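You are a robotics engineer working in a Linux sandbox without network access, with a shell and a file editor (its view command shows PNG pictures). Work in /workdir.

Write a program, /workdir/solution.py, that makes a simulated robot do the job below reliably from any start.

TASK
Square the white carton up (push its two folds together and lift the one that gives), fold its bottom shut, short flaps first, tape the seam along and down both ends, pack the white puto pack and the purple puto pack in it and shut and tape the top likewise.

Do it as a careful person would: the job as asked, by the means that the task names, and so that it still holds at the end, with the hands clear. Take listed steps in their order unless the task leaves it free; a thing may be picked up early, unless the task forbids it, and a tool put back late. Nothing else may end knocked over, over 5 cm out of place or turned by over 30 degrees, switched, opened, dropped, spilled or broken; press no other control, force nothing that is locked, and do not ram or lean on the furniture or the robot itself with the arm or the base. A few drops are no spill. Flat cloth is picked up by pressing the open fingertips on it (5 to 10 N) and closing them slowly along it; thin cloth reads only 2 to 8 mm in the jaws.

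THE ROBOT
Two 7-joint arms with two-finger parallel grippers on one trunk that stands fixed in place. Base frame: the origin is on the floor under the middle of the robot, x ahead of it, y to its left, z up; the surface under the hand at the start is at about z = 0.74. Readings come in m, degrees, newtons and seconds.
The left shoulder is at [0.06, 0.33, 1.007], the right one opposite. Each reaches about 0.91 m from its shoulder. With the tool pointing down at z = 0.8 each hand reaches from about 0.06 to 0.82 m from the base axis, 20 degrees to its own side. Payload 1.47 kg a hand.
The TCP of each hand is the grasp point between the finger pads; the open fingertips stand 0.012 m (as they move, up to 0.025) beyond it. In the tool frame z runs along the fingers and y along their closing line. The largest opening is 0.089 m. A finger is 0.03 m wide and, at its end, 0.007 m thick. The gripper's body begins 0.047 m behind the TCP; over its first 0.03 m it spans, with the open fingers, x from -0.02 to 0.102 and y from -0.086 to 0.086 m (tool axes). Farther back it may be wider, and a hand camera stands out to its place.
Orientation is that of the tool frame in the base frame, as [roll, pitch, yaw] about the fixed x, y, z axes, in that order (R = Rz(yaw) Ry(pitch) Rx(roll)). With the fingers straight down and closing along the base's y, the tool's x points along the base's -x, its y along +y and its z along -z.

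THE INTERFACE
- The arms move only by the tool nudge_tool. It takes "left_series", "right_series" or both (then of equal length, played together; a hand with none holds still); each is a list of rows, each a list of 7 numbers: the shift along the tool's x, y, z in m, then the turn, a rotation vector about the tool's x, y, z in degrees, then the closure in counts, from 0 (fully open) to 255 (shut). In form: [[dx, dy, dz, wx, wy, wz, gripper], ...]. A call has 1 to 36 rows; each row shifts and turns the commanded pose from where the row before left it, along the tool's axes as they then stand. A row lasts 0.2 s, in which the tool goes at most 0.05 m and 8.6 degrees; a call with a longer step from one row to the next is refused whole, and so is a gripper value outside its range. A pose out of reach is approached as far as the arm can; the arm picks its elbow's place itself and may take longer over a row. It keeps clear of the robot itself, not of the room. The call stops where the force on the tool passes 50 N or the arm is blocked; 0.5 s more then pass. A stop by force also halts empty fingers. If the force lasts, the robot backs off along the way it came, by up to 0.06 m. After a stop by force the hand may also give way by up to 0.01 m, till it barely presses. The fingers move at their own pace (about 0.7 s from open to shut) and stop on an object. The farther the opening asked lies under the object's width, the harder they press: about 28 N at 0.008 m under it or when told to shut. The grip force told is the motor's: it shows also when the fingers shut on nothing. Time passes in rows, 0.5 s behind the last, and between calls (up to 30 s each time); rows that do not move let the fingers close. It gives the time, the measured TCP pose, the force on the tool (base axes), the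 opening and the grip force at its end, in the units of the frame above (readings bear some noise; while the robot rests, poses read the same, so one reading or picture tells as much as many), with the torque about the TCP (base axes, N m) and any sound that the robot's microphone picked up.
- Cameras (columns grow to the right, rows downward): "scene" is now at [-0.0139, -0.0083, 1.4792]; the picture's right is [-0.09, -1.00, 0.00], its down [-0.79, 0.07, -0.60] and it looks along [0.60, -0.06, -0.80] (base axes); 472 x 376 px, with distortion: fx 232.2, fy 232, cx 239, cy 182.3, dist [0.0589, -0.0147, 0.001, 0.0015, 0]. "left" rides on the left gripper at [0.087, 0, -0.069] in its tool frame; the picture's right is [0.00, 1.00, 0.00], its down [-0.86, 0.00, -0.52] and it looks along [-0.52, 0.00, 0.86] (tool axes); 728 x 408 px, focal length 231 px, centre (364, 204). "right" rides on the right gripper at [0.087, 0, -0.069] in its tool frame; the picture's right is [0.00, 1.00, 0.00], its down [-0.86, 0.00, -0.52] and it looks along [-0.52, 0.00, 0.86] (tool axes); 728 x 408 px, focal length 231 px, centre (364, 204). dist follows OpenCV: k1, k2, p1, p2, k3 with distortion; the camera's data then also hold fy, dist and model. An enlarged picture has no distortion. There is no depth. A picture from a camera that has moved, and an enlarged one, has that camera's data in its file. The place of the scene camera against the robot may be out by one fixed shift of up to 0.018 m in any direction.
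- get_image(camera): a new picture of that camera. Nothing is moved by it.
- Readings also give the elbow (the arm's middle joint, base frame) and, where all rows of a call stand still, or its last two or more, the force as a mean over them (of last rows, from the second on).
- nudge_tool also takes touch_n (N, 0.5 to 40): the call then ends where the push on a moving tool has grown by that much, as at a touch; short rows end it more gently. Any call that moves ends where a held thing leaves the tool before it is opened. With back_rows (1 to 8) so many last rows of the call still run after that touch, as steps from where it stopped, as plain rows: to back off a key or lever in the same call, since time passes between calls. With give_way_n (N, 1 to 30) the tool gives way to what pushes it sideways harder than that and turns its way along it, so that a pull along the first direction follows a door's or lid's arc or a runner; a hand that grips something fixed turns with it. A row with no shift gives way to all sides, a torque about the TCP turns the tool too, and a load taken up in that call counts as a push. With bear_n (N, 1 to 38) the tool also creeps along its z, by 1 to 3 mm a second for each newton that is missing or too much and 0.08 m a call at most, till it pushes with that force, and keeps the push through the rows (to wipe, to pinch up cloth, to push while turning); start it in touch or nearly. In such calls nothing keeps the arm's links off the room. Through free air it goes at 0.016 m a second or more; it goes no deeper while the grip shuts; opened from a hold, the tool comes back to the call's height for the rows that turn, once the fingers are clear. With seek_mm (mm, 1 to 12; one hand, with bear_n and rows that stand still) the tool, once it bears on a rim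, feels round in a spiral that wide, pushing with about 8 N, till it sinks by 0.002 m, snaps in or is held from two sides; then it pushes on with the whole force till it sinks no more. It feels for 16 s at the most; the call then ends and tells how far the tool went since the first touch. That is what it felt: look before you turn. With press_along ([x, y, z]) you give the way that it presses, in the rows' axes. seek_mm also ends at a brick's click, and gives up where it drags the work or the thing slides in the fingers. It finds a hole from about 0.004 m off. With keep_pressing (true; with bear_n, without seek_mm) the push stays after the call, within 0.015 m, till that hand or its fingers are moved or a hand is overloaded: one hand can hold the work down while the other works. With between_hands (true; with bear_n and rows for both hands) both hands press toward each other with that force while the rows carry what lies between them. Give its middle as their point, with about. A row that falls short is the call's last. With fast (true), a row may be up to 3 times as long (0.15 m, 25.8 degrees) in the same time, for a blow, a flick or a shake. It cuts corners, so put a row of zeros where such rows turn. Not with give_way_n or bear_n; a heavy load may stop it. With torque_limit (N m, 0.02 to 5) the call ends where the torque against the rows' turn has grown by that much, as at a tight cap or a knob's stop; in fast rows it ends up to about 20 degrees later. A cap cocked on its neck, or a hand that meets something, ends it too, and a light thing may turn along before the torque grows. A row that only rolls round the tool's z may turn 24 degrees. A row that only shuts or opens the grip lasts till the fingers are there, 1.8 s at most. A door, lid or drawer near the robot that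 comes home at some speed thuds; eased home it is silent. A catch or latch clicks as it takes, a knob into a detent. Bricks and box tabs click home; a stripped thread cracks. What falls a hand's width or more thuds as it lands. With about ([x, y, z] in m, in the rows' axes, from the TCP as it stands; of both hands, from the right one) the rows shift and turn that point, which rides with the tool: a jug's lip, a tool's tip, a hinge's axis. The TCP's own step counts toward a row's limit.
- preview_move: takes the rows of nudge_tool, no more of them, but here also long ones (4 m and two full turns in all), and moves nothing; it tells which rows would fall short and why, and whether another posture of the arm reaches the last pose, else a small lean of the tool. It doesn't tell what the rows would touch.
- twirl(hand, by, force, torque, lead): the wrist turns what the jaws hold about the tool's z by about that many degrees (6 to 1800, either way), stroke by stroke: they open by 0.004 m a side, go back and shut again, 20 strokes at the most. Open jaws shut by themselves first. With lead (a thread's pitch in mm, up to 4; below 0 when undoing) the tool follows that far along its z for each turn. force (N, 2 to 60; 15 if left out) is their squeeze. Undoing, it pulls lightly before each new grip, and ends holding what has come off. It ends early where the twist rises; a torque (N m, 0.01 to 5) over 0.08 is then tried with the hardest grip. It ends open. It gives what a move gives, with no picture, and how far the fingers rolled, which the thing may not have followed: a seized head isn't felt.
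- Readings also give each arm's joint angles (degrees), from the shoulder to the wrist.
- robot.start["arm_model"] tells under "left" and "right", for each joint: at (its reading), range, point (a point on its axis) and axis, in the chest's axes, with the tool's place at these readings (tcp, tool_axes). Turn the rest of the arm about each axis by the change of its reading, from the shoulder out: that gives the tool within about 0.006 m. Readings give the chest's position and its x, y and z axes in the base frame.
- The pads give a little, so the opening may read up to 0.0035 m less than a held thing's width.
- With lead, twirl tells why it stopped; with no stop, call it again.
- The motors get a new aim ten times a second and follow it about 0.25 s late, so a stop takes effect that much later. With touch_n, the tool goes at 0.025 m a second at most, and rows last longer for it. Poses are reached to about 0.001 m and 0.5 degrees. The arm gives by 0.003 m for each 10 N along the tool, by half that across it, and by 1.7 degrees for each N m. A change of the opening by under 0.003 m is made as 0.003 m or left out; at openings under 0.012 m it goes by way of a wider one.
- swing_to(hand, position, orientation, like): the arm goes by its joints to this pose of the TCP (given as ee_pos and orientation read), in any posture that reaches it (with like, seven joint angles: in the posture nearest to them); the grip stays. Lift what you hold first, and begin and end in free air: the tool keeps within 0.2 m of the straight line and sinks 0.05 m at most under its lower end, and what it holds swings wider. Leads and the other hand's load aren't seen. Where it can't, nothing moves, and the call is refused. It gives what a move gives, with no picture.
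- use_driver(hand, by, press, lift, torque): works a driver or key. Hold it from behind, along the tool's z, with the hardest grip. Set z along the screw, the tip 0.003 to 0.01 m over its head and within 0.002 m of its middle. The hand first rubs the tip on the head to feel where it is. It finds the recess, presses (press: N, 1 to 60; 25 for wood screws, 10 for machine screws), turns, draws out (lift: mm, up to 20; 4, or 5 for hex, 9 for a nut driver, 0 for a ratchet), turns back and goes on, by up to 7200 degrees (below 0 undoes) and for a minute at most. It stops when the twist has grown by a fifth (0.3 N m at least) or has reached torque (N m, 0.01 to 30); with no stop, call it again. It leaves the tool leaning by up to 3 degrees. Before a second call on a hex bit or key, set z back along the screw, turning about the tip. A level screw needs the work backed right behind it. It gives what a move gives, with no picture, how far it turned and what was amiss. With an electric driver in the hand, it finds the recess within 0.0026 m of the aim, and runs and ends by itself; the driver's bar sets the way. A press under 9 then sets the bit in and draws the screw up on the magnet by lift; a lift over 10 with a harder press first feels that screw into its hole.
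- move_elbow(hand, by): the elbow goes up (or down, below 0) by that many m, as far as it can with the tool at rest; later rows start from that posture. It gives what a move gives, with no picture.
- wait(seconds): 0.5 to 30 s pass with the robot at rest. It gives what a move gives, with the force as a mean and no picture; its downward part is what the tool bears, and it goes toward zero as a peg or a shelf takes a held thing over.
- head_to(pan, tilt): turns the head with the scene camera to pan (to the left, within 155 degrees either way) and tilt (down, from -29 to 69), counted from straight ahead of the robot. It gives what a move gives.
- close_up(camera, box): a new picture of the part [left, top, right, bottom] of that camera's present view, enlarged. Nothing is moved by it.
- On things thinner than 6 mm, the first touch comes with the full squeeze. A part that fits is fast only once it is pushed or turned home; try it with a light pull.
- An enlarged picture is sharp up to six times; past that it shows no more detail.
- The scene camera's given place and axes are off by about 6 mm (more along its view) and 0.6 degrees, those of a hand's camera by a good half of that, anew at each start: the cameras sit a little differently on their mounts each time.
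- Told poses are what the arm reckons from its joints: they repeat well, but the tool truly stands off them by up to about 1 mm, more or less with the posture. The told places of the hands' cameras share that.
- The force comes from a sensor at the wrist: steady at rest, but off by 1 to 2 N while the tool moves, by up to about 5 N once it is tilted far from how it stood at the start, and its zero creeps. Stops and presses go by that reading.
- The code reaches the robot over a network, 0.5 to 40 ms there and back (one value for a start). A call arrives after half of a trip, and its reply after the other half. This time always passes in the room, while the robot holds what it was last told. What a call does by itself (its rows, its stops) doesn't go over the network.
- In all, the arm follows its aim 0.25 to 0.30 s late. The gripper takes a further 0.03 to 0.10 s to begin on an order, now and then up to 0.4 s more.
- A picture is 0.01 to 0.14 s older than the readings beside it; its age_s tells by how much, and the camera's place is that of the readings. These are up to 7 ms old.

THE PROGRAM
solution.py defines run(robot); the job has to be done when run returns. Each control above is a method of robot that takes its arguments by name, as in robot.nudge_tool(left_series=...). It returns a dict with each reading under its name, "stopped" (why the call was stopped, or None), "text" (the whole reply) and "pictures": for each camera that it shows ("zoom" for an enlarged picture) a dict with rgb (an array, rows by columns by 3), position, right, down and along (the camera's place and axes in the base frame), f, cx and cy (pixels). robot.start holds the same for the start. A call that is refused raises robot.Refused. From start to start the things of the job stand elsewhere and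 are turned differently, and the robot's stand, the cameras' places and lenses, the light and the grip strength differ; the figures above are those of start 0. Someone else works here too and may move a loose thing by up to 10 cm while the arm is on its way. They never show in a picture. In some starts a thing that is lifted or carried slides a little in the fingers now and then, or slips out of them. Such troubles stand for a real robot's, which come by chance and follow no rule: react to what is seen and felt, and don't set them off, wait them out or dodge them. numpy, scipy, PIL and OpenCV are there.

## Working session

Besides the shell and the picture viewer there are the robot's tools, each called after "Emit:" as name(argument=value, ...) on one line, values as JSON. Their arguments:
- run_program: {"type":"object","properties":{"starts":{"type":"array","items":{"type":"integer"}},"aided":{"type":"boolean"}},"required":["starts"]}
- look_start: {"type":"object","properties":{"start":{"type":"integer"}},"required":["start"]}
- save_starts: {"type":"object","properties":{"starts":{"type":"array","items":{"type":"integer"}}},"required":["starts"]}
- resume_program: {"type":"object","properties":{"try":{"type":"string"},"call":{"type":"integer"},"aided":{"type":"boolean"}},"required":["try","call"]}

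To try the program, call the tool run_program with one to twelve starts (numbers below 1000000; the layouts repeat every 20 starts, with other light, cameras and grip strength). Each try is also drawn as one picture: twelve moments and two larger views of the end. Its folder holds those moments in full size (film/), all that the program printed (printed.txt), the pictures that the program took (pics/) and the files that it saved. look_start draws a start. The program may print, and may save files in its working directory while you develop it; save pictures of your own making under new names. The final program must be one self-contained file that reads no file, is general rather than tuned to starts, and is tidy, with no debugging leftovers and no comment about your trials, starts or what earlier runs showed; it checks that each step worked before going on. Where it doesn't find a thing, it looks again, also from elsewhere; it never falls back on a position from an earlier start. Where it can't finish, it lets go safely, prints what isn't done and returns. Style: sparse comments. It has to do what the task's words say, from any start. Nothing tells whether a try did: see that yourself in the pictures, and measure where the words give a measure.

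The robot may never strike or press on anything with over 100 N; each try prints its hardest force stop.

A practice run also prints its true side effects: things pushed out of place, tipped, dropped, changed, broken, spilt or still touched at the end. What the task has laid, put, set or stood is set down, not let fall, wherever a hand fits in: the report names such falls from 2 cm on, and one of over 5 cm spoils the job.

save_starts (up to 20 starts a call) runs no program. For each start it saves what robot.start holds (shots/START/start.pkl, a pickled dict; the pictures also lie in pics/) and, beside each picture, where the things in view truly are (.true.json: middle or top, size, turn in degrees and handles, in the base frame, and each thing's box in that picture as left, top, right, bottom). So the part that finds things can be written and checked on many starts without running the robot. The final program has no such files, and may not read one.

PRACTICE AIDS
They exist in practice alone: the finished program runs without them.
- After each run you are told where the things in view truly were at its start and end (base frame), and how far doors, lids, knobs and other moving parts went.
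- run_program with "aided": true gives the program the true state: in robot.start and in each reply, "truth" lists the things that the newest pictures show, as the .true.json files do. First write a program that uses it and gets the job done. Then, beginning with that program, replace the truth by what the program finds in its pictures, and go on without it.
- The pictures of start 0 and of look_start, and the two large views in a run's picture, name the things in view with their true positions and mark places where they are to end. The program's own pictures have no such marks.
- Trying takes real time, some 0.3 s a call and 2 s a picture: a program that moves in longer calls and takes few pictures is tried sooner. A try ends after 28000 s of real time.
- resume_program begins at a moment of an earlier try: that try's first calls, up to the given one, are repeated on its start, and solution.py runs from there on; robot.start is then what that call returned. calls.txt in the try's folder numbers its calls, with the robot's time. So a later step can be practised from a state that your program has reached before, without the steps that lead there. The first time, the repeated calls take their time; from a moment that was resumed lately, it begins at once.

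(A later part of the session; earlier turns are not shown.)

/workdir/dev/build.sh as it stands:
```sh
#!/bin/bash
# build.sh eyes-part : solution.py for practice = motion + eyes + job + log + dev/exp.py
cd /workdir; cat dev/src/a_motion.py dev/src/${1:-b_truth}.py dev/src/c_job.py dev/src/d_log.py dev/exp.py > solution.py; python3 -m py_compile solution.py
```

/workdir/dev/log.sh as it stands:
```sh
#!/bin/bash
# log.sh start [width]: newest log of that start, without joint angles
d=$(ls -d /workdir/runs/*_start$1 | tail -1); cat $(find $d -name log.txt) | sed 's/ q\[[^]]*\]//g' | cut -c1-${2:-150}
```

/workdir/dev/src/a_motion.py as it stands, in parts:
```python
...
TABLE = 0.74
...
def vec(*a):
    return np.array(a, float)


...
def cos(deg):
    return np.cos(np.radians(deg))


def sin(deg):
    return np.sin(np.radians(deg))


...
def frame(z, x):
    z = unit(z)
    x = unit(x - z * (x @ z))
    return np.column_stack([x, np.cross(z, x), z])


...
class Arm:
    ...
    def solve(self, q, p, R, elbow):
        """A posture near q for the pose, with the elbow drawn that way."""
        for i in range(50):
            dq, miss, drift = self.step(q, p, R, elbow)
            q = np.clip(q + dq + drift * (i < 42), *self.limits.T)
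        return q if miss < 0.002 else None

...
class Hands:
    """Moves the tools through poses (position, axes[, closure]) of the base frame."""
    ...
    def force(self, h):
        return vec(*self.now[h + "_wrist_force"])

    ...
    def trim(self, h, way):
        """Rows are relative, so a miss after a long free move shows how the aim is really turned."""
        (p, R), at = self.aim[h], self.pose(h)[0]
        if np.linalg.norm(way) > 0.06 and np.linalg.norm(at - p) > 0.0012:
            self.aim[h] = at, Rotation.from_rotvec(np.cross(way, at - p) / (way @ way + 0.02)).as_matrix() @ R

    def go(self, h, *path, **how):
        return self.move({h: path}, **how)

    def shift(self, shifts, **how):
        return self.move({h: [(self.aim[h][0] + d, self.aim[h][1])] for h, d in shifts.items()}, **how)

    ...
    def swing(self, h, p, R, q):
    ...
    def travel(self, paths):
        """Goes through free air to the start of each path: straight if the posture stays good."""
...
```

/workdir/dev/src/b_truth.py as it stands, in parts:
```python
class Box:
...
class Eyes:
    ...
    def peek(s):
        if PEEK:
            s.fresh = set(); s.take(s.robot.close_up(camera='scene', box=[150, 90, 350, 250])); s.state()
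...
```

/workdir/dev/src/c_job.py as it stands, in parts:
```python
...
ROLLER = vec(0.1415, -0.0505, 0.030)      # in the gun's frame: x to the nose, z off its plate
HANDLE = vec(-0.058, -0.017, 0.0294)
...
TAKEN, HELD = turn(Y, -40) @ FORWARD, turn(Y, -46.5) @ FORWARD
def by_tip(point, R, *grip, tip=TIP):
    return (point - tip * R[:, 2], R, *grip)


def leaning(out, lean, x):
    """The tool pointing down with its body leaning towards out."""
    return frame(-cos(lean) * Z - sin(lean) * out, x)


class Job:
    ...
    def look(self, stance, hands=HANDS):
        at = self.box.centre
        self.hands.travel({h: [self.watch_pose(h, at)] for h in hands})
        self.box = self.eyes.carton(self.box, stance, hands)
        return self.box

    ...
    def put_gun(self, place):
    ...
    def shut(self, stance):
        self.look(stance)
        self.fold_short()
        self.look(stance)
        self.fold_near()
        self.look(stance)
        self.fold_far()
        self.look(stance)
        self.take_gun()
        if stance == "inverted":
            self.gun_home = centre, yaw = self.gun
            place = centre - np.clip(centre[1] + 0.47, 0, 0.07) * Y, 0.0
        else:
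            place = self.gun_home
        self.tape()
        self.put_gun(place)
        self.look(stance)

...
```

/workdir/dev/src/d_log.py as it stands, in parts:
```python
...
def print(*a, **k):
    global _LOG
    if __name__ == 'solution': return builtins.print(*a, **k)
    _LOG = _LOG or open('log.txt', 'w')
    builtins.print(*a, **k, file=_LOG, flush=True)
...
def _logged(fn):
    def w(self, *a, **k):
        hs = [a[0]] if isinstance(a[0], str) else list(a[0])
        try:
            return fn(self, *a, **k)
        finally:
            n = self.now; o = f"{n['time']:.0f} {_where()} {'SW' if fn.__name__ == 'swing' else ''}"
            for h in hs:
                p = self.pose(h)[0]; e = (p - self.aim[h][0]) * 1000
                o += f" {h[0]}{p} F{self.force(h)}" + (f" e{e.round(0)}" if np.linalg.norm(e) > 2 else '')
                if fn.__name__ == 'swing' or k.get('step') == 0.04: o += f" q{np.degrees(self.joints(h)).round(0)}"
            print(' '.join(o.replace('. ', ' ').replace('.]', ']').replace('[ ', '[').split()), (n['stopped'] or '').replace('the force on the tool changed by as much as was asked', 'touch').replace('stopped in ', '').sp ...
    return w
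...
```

View /workdir/dev/m.png

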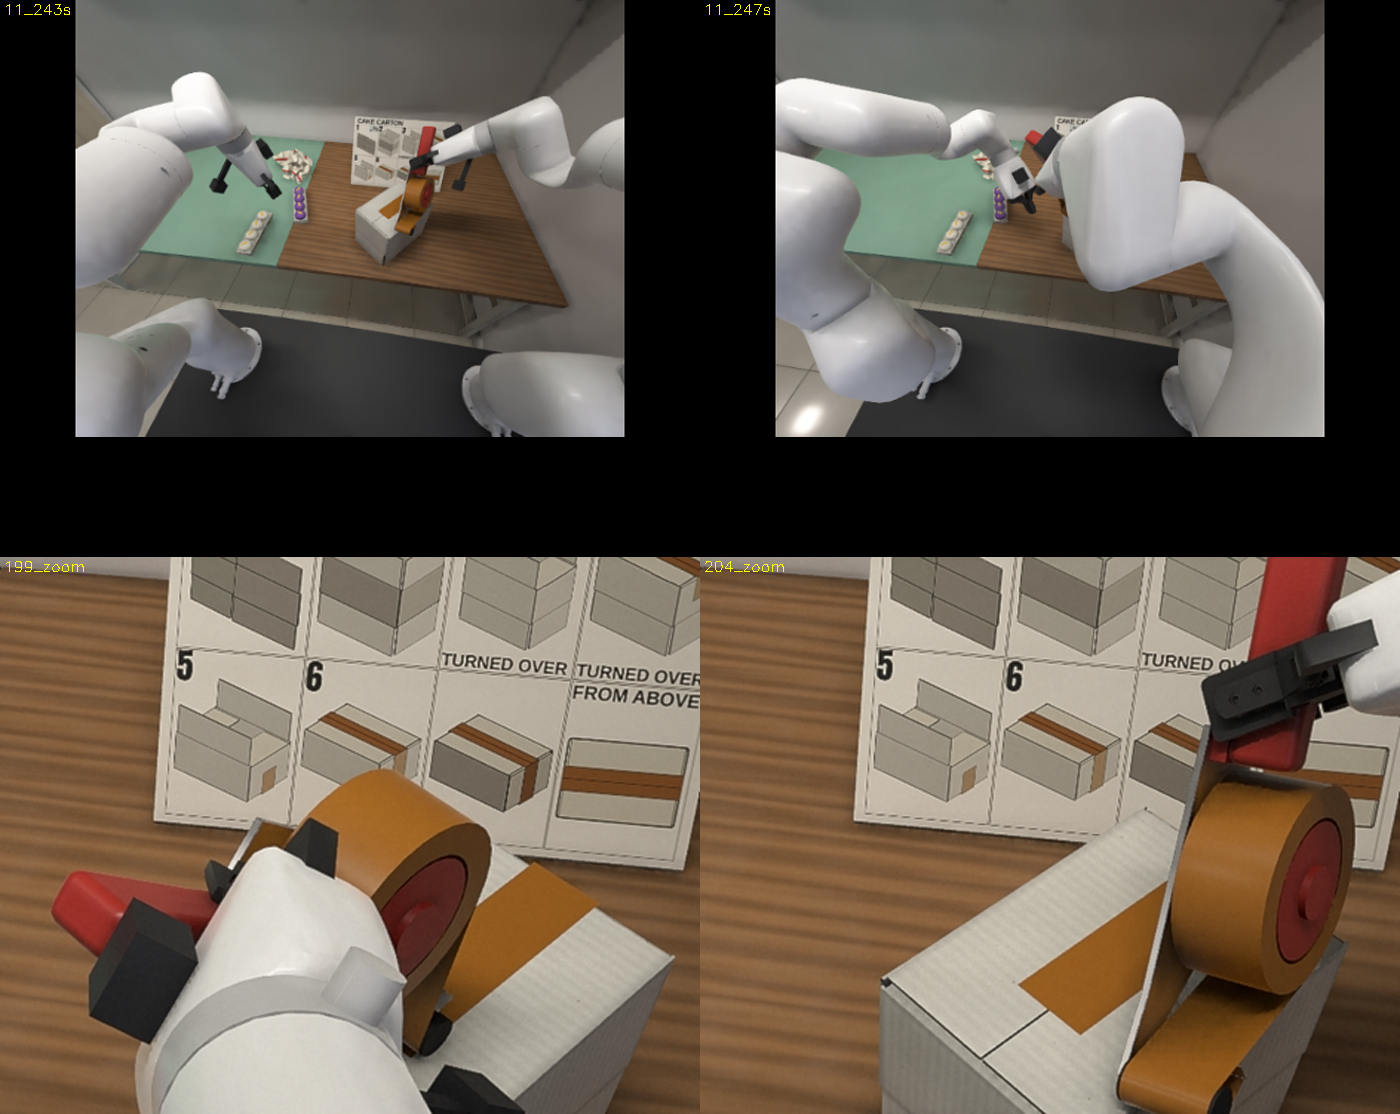

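```bash
cd /workdir
python3 - <<'E'
p='dev/src/d_log.py'; s=open(p).read()
s=s.replace("            print(' '.join(o.replace(","            extra = [l for l in n.get('text', '').split('\\n') if not l.startswith(('time', 'left_', 'right_', 'chest', 'head', 'stopped', 'truth'))]\n            if extra: o += ' !! ' + ' | '.join(extra)[:200]\n            print(' '.join(o.replace(")
open(p,'w').write(s)
E
cat > dev/exp.py <<'E'


def tape2(self, T1, ramp):
        hands, box = self.hands, self.box
        face, end = box.top + 0.0015 * Z, 0.113

        def gun(along, up, tilt):
            G = frame(-box.far, -sin(tilt) * box.left - cos(tilt) * Z)
            return face + along * box.left + up * Z - G @ (ROLLER - HANDLE), G @ HELD

        R = leaning(box.left, 11, box.left)
        hold = lambda z: by_tip(face + 0.03 * box.left + z * Z, R, 82, tip=0.021)
        hands.travel({"left": [hold(0.12), hold(0)]})
        hands.go("left", hold(0.06))
        hands.go("left", hold(-0.003), step=0.01)
        start = gun(-end - 0.035, 0.06, T1)
        hands.swing("right", *start, hands.arms["right"].solve(np.radians([40, -54, -26, 142, -42, 50, -143]), *start, 0 * Z))
        hands.go("right", gun(-end - 0.027, -0.06, T1))
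        hands.go("right", gun(-end, -0.06, T1), touch=2, step=0.002)
        wall = (hands.aim["right"][0] - gun(0, 0, T1)[0]) @ box.left
        for z, d in ramp:
            hands.go("right", gun(wall + d, z, T1), gun(wall + d, z + 0.014, T1), step=0.004); print('L', hands.force('left')); self.eyes.peek()
        hands.go("right", gun(wall + 0.003, -0.005, T1), step=0.004)
        for a, z in ((0.002, 0.006), (0.004, 0.014), (0.012, 0.022), (0.025, 0.022), (0.042, 0.012)):
            hands.go("right", gun(wall + a, z, T1), step=0.005)
        hands.go("right", gun(-0.055, 0.0115, -2), step=0.006)
        self.eyes.peek()
        hands.shift({"left": 0.07 * Z + 0.03 * box.left})
        hands.travel({"left": [(vec(0.35, 0.45, 1.1), R)]})
        hands.travel({"left": [(vec(0.2, 0.68, 1.1), R)]})
        for along, tilt in ((-0.01, 16), (0.04, 36), (0.1, 56)):
            hands.go("right", gun(along, 0.012, tilt), step=0.012, twist=5)
        self.eyes.peek()
        for a in (0, 30, 60, 90): hands.go("right", gun(end + 0.013 * sin(a), 0.013 * cos(a), 56), step=0.004)
        hands.go("right", gun(end + 0.011, -0.005, 56), gun(end + 0.003, -0.007, 56), step=0.003)
        hands.go("right", gun(end - 0.004, -0.062, 56), step=0.005)
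        self.eyes.peek()
        hands.go("right", gun(end - 0.004, -0.062, 25), twist=4)
        hands.go("right", gun(end + 0.03, -0.062, 27), step=0.006)
        self.eyes.peek()
        hands.go("right", gun(end + 0.04, 0.06, 27), gun(0, 0.06, 10), start)
Job.tape2 = tape2

@guarded
def run(robot):
    global PEEK
    PEEK = True
    j=Job(robot); j.spot=vec(.476,-.11,0); j.box=Box((.481,-.112),0,'inverted')
    j.tape2(-2, ((-.06,.003),(-.046,.006),(-.032,.009),(-.018,.006)))
    j.put_gun((vec(.54,-.47,TABLE),0)); j.look('inverted')
E
cat > dev/crop.py <<'E'
import sys,glob,cv2,numpy as np
d=sorted(glob.glob('/workdir/runs/*'))[-1] if len(sys.argv)<2 else sys.argv[1]
o=[]
for c in ('left','right'):
    im=cv2.imread(sorted(glob.glob(f'{d}/pics/*_{c}.png'))[-1])[90:310,284:444].astype(float); im=255*(im/255)**0.6
    o.append(cv2.resize(im.astype(np.uint8),None,fx=2.5,fy=2.5,interpolation=cv2.INTER_CUBIC))
cv2.imwrite('/workdir/dev/m.png',np.hstack(o))
E
dev/build.sh
```

```text
(no output)
```

Emit:
resume_program(try="041_start6", call=114, aided=true)

```text
start 6: the program ran to its end; ended at 313 s after 50 calls; force stops 0; side effects: none; picture: runs/042_start6/film.png
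truly, at the start (base frame, m): white carton middle [0.516, -0.015, 0.741], turned -90.0 degrees; white puto pack middle [0.546, 0.17, 0.762], turned -2.0 degrees; white carton inside top [0.471, -0.015, 0.818], turned -90.0 degrees; purple puto pack middle [0.616, 0.321, 0.762], turned -161.0 degrees; white carton back bottom flap middle [0.428, -0.165, 0.75], turned to 0.0 degrees (shut 90.0, open 0.0); white carton back wall middle [0.516, -0.165, 0.75], turned to 178.0 degrees (shut 90.0, open 0.0); white carton front bottom flap middle [0.428, -0.015, 0.741], turned to 0.0 degrees (shut 90.0, open 0.0); white carton back top flap middle [0.604, -0.165, 0.75], turned to 0.0 degrees (shut 90.0, open 0.0); white carton left bottom flap middle [0.431, 0.02, 0.748], turned to 0.0 degrees (shut 90.0, open 0.0); white carton left wall middle [0.516, 0.02, 0.748], turned to 2.0 degrees (shut 90.0, open 0.0); white carton front top flap middle [0.604, -0.015, 0.741], turned to 0.0 degrees (shut 90.0, open 0.0); white carton left top flap middle [0.601, 0.02, 0.748], turned to 0.0 degrees (shut 90.0, open 0.0); red tape gun middle [0.54, -0.416, 0.769], turned 10.0 degrees
truly, at the end (base frame, m): white carton middle [0.404, -0.149, 0.865], turned -89.0 degrees; white puto pack middle [0.447, 0.405, 0.762], turned 0.0 degrees; white carton inside top [0.481, -0.148, 0.91], turned -89.0 degrees; purple puto pack middle [0.446, 0.544, 0.762], turned -180.0 degrees; white carton right bottom flap middle [0.481, -0.222, 0.912], turned to 89.7 degrees (shut 90.0, open 0.0); white carton right wall middle [0.482, -0.26, 0.865], turned to 89.9 degrees (shut 90.0, open 0.0); white carton front bottom flap middle [0.442, -0.149, 0.915], turned to 90.0 degrees (shut 90.0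, open 0.0); white carton back bottom flap middle [0.519, -0.148, 0.915], turned to 89.8 degrees (shut 90.0, open 0.0); white carton left bottom flap middle [0.48, -0.075, 0.912], turned to 89.7 degrees (shut 90.0, open 0.0); white carton left wall middle [0.48, -0.037, 0.865], turned to 89.9 degrees (shut 90.0, open 0.0); white carton right top flap middle [0.482, -0.26, 0.781], turned to -0.0 degrees (shut 90.0, open 0.0); white carton back wall middle [0.557, -0.148, 0.865], turned to 90.1 degrees (shut 90.0, open 0.0); red tape gun middle [0.541, -0.47, 0.769], turned 0.0 degrees; white carton left top flap middle [0.48, -0.037, 0.781], turned to -0.0 degrees (shut 90.0, open 0.0); white carton front top flap middle [0.405, -0.149, 0.778], turned to 1.1 degrees (shut 90.0, open 0.0); white carton back top flap middle [0.557, -0.148, 0.778], turned to 0.6 degrees (shut 90.0, open 0.0)
truly, parts that move: white carton back bottom flap turns from 90 (shut) to 0 (open) degrees: 0 at the start, 0 to 89.9 on the way, 89.8 at the end; white carton back wall turns from 90 (shut) to 0 (open) degrees: 178 at the start, 45.2 to 178 on the way, 90.1 at the end; white carton front bottom flap turns from 90 (shut) to 0 (open) degrees: 0 at the start, 0 to 90 on the way, 90 at the end; white carton back top flap turns from 90 (shut) to 0 (open) degrees: 0 at the start, 0 to 3.4 on the way, 0.6 at the end; white carton left bottom flap turns from 90 (shut) to 0 (open) degrees: 0 at the start, 0 to 116.8 on the way, 89.7 at the end; white carton left wall turns from 90 (shut) to 0 (open) degrees: 2 at the start, 2 to 134.8 on the way, 89.9 at the end; white carton front top flap turns from 90 (shut) to 0 (open) degrees: 0 at the start, -0.7 to 1.1 on the way, 1.1 at the end; white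 carton left top flap turns from 90 (shut) to 0 (open) degrees: 0 at the start, 0 to 0 on the way, -0 at the end
```

```bash
cd /workdir; dev/log.sh 6; python3 dev/crop.py
```

```text
232 tape2:693 l[0.479 -0.079 1.056] F[-0.2 0 -0.2] !! left joints allow a turn about the tool's z of: [340.0, -40.0]  
234 tape2:694 l[0.482 -0.077 0.998] F[-0.2 -0.1 0.1] !! left joints allow a turn about the tool's z of: [340.0, -40.0]  
236 tape2:695 l[0.482 -0.079 0.94 ] F[0.3 -0.3 6.9] e[1 -1 5] !! left joints allow a turn about the tool's z of: [340.0, -40.0]  
240 tape2:697 SW r[0.482 -0.3 1.175] F[-0.2 -0.1 -5.2]  
241 tape2:698 r[0.482 -0.292 1.056] F[-0.5 -0.3 -4.4] !! right joints allow a turn about the tool's z of: [360.0, -50.0]  
244 tape2:699 r[0.481 -0.275 1.056] F[-0.5 -0.5 -4.8] !! right joints allow a turn about the tool's z of: [360.0, -50.0] row 11 (right hand): touch 
245 tape2:702 r[0.481 -0.274 1.068] F[-0.4 -3 -5.2] e[-0 -2 -2] !! right joints allow a turn about the tool's z of: [360.0, -50.0]  
L [-0.2  1.4  5.5]
     T bb=85 fb=86 lb=89 rb=89 lw=90 rw=90 [0.405, -0.111, 0.865] -90.0 90
247 tape2:702 r[0.482 -0.271 1.082] F[-0.3 -3.9 -4.7] e[0 -2 -2] !! right joints allow a turn about the tool's z of: [360.0, -50.0] | heard: rip  
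L [-0.1  1.8  5.6]
     T bb=85 fb=86 lb=89 rb=89 bt=2 lw=90 rw=90 [0.405, -0.111, 0.865] -90.0 90
249 tape2:702 r[0.482 -0.269 1.096] F[-0.4 -5.2 -4.6] e[1 -3 -2] !! right joints allow a turn about the tool's z of: [360.0, -50.0]  
L [-0.1  2.6  5.9]
     T bb=85 fb=86 lb=89 rb=89 lw=90 rw=90 [0.405, -0.11, 0.865] -90.0 90
250 tape2:702 r[0.482 -0.272 1.109] F[-0.3 -3.3 -5.3] e[1 -3 -2] !! right joints allow a turn about the tool's z of: [360.0, -50.0]  
L [-0.3  2.6  5.9]
     T bb=85 fb=86 lb=89 rb=89 lw=90 rw=90 [0.405, -0.11, 0.865] -90.0 90
251 tape2:703 r[0.482 -0.273 1.109] F[-0.8 -2.1 -4.8] !! right joints allow a turn about the tool's z of: [360.0, -50.0]  
252 tape2:705 r[0.483 -0.274 1.121] F[-0.2 -0.1 -4.8] !! right joints allow a turn about the tool's z of: [360.0, -50.0]  
253 tape2:705 r[0.482 -0.272 1.129] F[-0.3 0 -4.7] !! right joints allow a turn about the tool's z of: [360.0, -50.0]  
254 tape2:705 r[0.482 -0.264 1.137] F[-0.3 -0.1 -4.9] !! right joints allow a turn about the tool's z of: [360.0, -50.0]  
256 tape2:705 r[0.482 -0.251 1.137] F[-0.3 -0.2 -4.8] !! right joints allow a turn about the tool's z of: [360.0, -50.0]  
257 tape2:705 r[0.482 -0.234 1.129] F[-0.3 -0.6 -0.6] !! right joints allow a turn about the tool's z of: [360.0, -50.0] | heard: rip  
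258 tape2:706 r[0.482 -0.209 1.129] F[-0.4 -0.8 1.8] e[0 -1 2] !! right joints allow a turn about the tool's z of: [360.0, -50.0]  
     T bb=90 fb=90 lb=90 rb=90 lw=90 rw=90 [0.405, -0.11, 0.865] -90.0 90
260 tape2:708 l[0.482 -0.048 1.011] F[0.1 0.2 0 ] !! left joints allow a turn about the tool's z of: [340.0, -40.0]  
263 tape2:709 l[0.348 0.451 1.092] F[0.6 0 -0.5] !! left joints allow a turn about the tool's z of: [330.0, -190.0] | heard: rip  
265 tape2:710 l[0.2 0.681 1.1 ] F[0.7 0 -0.5] !! left joints allow a turn about the tool's z of: [270.0, -150.0]  
267 tape2:712 r[0.481 -0.101 1.131] F[-0.3 -0.7 -0.1] !! right joints allow a turn about the tool's z of: [360.0, -50.0] | heard: rip  
270 tape2:712 r[0.482 0.019 1.11 ] F[-0.5 -0.3 -1 ] !! right joints allow a turn about the tool's z of: [290.0, -50.0] | heard: rip  
273 tape2:712 r[0.482 0.135 1.068] F[-0.6 0.3 -2.3] !! right joints allow a turn about the tool's z of: [320.0, -40.0] | heard: rip, rip  
     T bb=90 fb=90 lb=90 lw=90 [0.405, -0.11, 0.865] -90.0 90
274 tape2:714 r[0.482 0.148 1.069] F[-0.3 0.5 -4.8] !! right joints allow a turn about the tool's z of: [320.0, -30.0]  
275 tape2:714 r[0.483 0.155 1.067] F[-0.3 0.1 -5.2] !! right joints allow a turn about the tool's z of: [320.0, -30.0]  
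277 tape2:714 r[0.483 0.159 1.064] F[-0.3 0.3 -5.2] !! right joints allow a turn about the tool's z of: [320.0, -30.0]  
278 tape2:714 r[0.482 0.161 1.057] F[-0.4 0.4 -5 ] !! right joints allow a turn about the tool's z of: [320.0, -30.0]  
280 tape2:715 r[0.482 0.151 1.05 ] F[-0.3 0.5 -5.2] !! right joints allow a turn about the tool's z of: [320.0, -40.0]  
282 tape2:716 r[0.481 0.144 0.994] F[-0.1 0.5 -5 ] !! right joints allow a turn about the tool's z of: [310.0, -40.0] | heard: rip  
     T bb=90 fb=90 lb=90 rb=90 lw=90 [0.404, -0.149, 0.865] -89.0 90
285 tape2:718 r[0.482 0.052 1.05 ] F[-0.2 0.2 -4.7] !! right joints allow a turn about the tool's z of: [280.0, -60.0]  
287 tape2:719 r[0.481 0.093 1.047] F[-0.4 0.2 -4.8] !! right joints allow a turn about the tool's z of: [290.0, -60.0]  
     T bb=90 fb=90 lb=90 rb=90 lw=90 rw=90 [0.404, -0.149, 0.865] -89.0 90
291 tape2:721 r[0.481 -0.3 1.174] F[-0.5 0.1 -4.6] !! right joints allow a turn about the tool's z of: [360.0, -40.0] | heard: snap  
296 put_gun:559 SW r[0.476 -0.28 1.171] F[-0.3 0 -4.8]  
301 put_gun:560 r[0.481 -0.487 0.781] F[-0.5 -0.1 -4.9] !! right joints allow a turn about the tool's z of: [340.0, -20.0]  
303 put_gun:561 r[0.482 -0.487 0.768] F[-0.4 -0.2 -3.6] !! right joints allow a turn about the tool's z of: [360.0, -20.0] row 8 (right hand): touch 
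305 put_gun:562 r[0.482 -0.487 0.767] F[-0.5 -0.4 -1 ] !! right joints allow a turn about the tool's z of: [360.0, -20.0]  
306 put_gun:563 r[0.445 -0.487 0.811] F[-0.3 -0.4 -0.9] !! right joints allow a turn about the tool's z of: [320.0, -20.0]  
308 put_gun:564 r[0.444 -0.487 1.011] F[-0.4 -0.4 -0.8] !! right joints allow a turn about the tool's z of: [260.0, -190.0]  
313 look:329 l[0.482 0.15 1.081] F[0.5 0.1 -0.1] r[0.481 -0.372 1.081] F[-0.3 -0.4 -0.4] !! left joints allow a turn about the tool's z of: [270.0, -8
     T bb=90 fb=90 lb=90 rb=90 lw=90 rw=90 [0.404, -0.149, 0.865] -89.0 90
     box [ 0.481 -0.148  0.865] 1.0
```

View /workdir/dev/m.png

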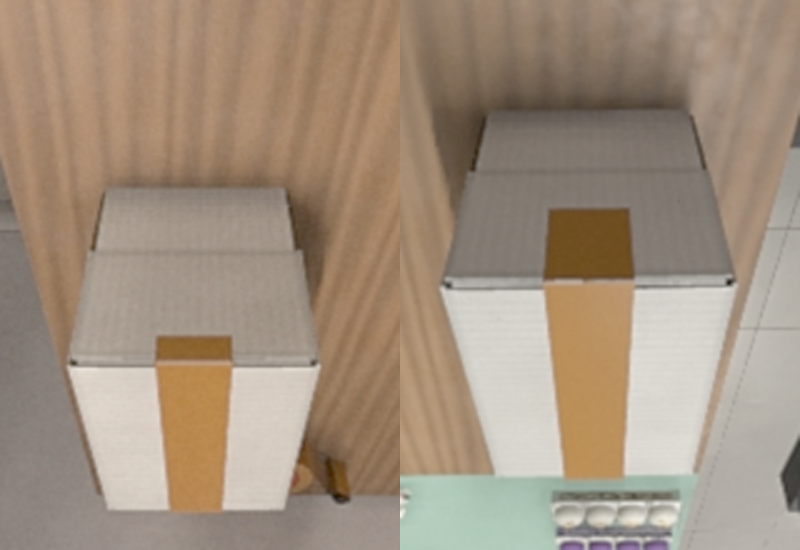

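```bash
cd /workdir; ls dev dev/src; cat dev/build.sh; cat dev/src/a_motion.py
```

```text
dev:
build.sh
cam.py
crop.py
exp.py
fake.py
g.py
g2.py
ik.py
ik2.py
ik3.py
ik4.py
kin.py
last.sh
lay.py
lib0.py
lib1.py
log.sh
m.png
m1.png
mont.py
o0.742.png
o0.785.png
ov.py
src
tab.py
top.py

dev/src:
a_motion.py
b_truth.py
c_job.py
d_log.py
#!/bin/bash
# build.sh eyes-part : solution.py for practice = motion + eyes + job + log + dev/exp.py
cd /workdir; cat dev/src/a_motion.py dev/src/${1:-b_truth}.py dev/src/c_job.py dev/src/d_log.py dev/exp.py > solution.py; python3 -m py_compile solution.py
import itertools

import cv2
import numpy as np
from scipy import ndimage
from scipy.spatial.transform import Rotation

X, Y, Z = np.eye(3)
HANDS = ("left", "right")
SIDE = {"left": 1, "right": -1}
TABLE = 0.74
OPENING = 0.0887
ELBOW_BOUND = -0.54           # the right elbow stays left of this, off the wall
TIP = 0.0245                  # shut fingertips beyond the TCP


class Trouble(Exception):
    """A step did not come out as it should."""


def vec(*a):
    return np.array(a, float)


def unit(a):
    return a / np.linalg.norm(a)


def cos(deg):
    return np.cos(np.radians(deg))


def sin(deg):
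    return np.sin(np.radians(deg))


def turn(axis, deg):
    return Rotation.from_rotvec(unit(axis) * np.radians(deg)).as_matrix()


def heading(deg):
    return vec(cos(deg), sin(deg), 0)


def wrap(deg, period=360):
    return (deg + period / 2) % period - period / 2


def frame(z, x):
    z = unit(z)
    x = unit(x - z * (x @ z))
    return np.column_stack([x, np.cross(z, x), z])


def rotvec(R):
    return Rotation.from_matrix(R).as_rotvec()


def closure(gap):
    return int(round(255 * (1 - gap / OPENING)))


class Arm:
    """Kinematics of one arm, to choose postures that last through a move."""

    def __init__(self, model, chest):
        self.zero = np.radians(model["at"])
        self.limits = np.radians(model["range"])
        self.points = np.array(model["point"]) + chest
        self.axes = np.array([unit(np.array(a, float)) for a in model["axis"]])
        self.tcp = np.array(model["tcp"]) + chest
        self.tool = np.array(model["tool_axes"]).T

    def chain(self, q):
        turns = Rotation.from_rotvec(self.axes * (q - self.zero)[:, None]).as_matrix()
        R, t, points, axes = np.eye(3), np.zeros(3), [], []
        for r, point, axis in zip(turns, self.points, self.axes):
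            points.append(R @ point + t)
            axes.append(R @ axis)
            t, R = t + R @ (point - r @ point), R @ r
        return R @ self.tcp + t, R @ self.tool, np.array(points), np.array(axes)

    def step(self, q, p, R, elbow=Z):
        at, tool, points, axes = self.chain(q)
        J = np.vstack([np.cross(axes, at - points).T, 0.3 * axes.T])
        miss = np.r_[p - at, 0.3 * rotvec(R @ tool.T)]
        size = np.linalg.norm(miss)
        dq = J.T @ np.linalg.solve(J @ J.T + 1e-4 * np.eye(6), miss * min(1, 0.1 / (size + 1e-9)))
        idle = np.linalg.svd(J)[2][-1]
        rise = idle[:3] @ np.cross(axes[:3], points[3] - points[:3]) @ elbow
        return dq, size, idle * np.clip(3 * rise, -0.1, 0.1)

    def solve(self, q, p, R, elbow):
        """A posture near q for the pose, with the elbow drawn that way."""
        for i in range(50):
            dq, miss, drift = self.step(q, p, R, elbow)
            q = np.clip(q + dq + drift * (i < 42), *self.limits.T)
        return q if miss < 0.002 else None

    def room(self, q):
        """Degrees to the nearest joint limit; less with a straight wrist or the elbow near wall or mast."""
        limit = np.degrees(np.minimum(q - self.limits[:, 0], self.limits[:, 1] - q)).min()
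        x, y, _ = self.chain(q)[2][3]
        return min(limit, 8 + abs(np.degrees(q[5])), 500 * (y - ELBOW_BOUND), 500 * (np.hypot(x + 0.08, y) - 0.1))

    def follow(self, q, poses):
        """The posture after these poses, and the least room on the way."""
        p0, R0 = self.chain(q)[:2]
        margin = 90.0
        for p, R, *_ in poses:
            w = rotvec(R @ R0.T)
            n = 1 + int(max(np.linalg.norm(p - p0) / 0.04, np.linalg.norm(w) / 0.15))
            for s in np.arange(1, n + 1) / n:
                for _ in range(3):
                    dq, miss, _ = self.step(q, p0 + s * (p - p0), Rotation.from_rotvec(s * w).as_matrix() @ R0)
                    q = q + dq
                margin = min(margin, self.room(q) if miss < 0.003 else -90)
            if margin < 0:
                break
            p0, R0 = p, R
        return q, margin


class Hands:
    """Moves the tools through poses (position, axes[, closure]) of the base frame."""

    def __init__(self, robot):
        self.robot, self.now = robot, robot.start
        chest = vec(*robot.start["chest position"])
        self.arms = {h: Arm(robot.start["arm_model"][h], chest) for h in HANDS}
        self.aim = {h: self.pose(h) for h in HANDS}
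        self.grip = {h: max(0, closure(self.gap(h))) for h in HANDS}

    def pose(self, h):
        R = Rotation.from_euler("xyz", self.now[h + "_orientation"], degrees=True).as_matrix()
        return vec(*self.now[h + "_ee_pos"]), R

    def force(self, h):
        return vec(*self.now[h + "_wrist_force"])

    def gap(self, h):
        return self.now[h + "_finger_gap"]

    def joints(self, h):
        return np.radians(self.now[h + "_joint angles"])

    def wait(self, seconds):
        self.now = self.robot.wait(seconds=seconds)

    def rows(self, paths, step, twist):
        rows, at = {h: [] for h in paths}, dict(self.aim)
        for stage in zip(*paths.values()):
            legs, n = {}, 1
            for h, (p, R, *grip) in zip(paths, stage):
                self.grip[h] = grip[0] if grip else self.grip[h]
                p0, R0 = at[h]
                legs[h], at[h] = (R0, p - p0, rotvec(R0.T @ R)), (p, R)
                n = max(n, np.linalg.norm(p - p0) / step, np.degrees(np.linalg.norm(legs[h][2])) / twist)
            n = int(np.ceil(n - 1e-6))
            for h, (R0, shift, w) in legs.items():
                for i in range(n):
                    R = R0 @ Rotation.from_rotvec(w * i / n).as_matrix()
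                    rows[h].append([*(R.T @ shift / n).tolist(), *np.degrees(w / n).tolist(), self.grip[h]])
        return rows, at

    def move(self, paths, step=0.03, twist=7.0, touch=None):
        """Plays the hands' paths together. Returns whether a touch of that force ended them."""
        rows, end = self.rows(paths, step, twist)
        began = {h: (self.aim[h][0], np.linalg.norm(self.force(h))) for h in paths}
        count = len(next(iter(rows.values())))
        size = -(-count // -(-count // 36))
        for i in range(0, count, size):
            series = {h + "_series": r[i:i + size] for h, r in rows.items()}
            self.now = self.robot.nudge_tool(**series, **({"touch_n": touch} if touch else {}))
            if self.now["stopped"]:
                break
        stopped = self.now["stopped"]
        short = [h for h in paths if np.linalg.norm(self.pose(h)[0] - end[h][0]) > 0.02]
        self.aim = {**end, **{h: self.pose(h) for h in (paths if stopped or short else ())}}
        if stopped and touch and "as much as was asked" in stopped:
            return True
        if stopped or short:
            raise Trouble(stopped or f"the {short[0]} arm fell short of its aim")
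        for h, (start, load) in began.items():
            if max(load, np.linalg.norm(self.force(h))) < 3:
                self.trim(h, end[h][0] - start)
        return False

    def trim(self, h, way):
        """Rows are relative, so a miss after a long free move shows how the aim is really turned."""
        (p, R), at = self.aim[h], self.pose(h)[0]
        if np.linalg.norm(way) > 0.06 and np.linalg.norm(at - p) > 0.0012:
            self.aim[h] = at, Rotation.from_rotvec(np.cross(way, at - p) / (way @ way + 0.02)).as_matrix() @ R

    def go(self, h, *path, **how):
        return self.move({h: path}, **how)

    def shift(self, shifts, **how):
        return self.move({h: [(self.aim[h][0] + d, self.aim[h][1])] for h, d in shifts.items()}, **how)

    def close(self, h, grip):
        self.go(h, (*self.aim[h], grip))

    def swing(self, h, p, R, q):
        angles = Rotation.from_matrix(R).as_euler("xyz", degrees=True)
        try:
            self.now = self.robot.swing_to(hand=h, position=p.tolist(), orientation=angles.tolist(),
                                           like=np.degrees(q).tolist())
        except self.robot.Refused as why:
            raise Trouble(f"the {h} arm can't swing there: {why}")
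        if self.now["stopped"] or np.linalg.norm(self.pose(h)[0] - p) > 0.01:
            self.aim[h] = self.pose(h)
            raise Trouble(self.now["stopped"] or f"the {h} arm's swing fell short")
        self.aim[h] = (p, R)

    def posture(self, h, path):
        """A posture at the path's start, elbow high, from which the arm can follow all of it."""
        arm, best = self.arms[h], (0, None)
        for aside, roll in itertools.product((0, 20, -20, 40, -40), (0, -110, 110)):
            q = arm.solve(np.radians([0, 0, 0, 110, 0, 70, roll]), *path[0][:2], cos(aside) * Z + sin(aside) * Y)
            margin = -90 if q is None else arm.follow(q, path)[1]
            if margin > best[0] + 2:
                best = (margin, q)
            if best[0] > 18:
                break
        if best[1] is None:
            raise Trouble(f"out of the {h} arm's reach")
        return best

    def travel(self, paths):
        """Goes through free air to the start of each path: straight if the posture stays good."""
        straight = {}
        for h, path in paths.items():
            arm, (margin, q) = self.arms[h], self.posture(h, path)
            reached, room = arm.follow(self.joints(h), path[:1])
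            room = min(room, arm.follow(reached, path)[1])
            drop = arm.chain(q)[2][3, 2] - arm.chain(reached)[2][3, 2]
            if room < min(15, margin - 3) or drop > 0.02:
                self.swing(h, *path[0][:2], q)
            p, R, *grip = path[0]
            if not (np.allclose(p, self.aim[h][0]) and np.allclose(R, self.aim[h][1]) and grip in ([], [self.grip[h]])):
                straight[h] = path[:1]
        if straight:
            self.move(straight, step=0.04, twist=8.0)
```

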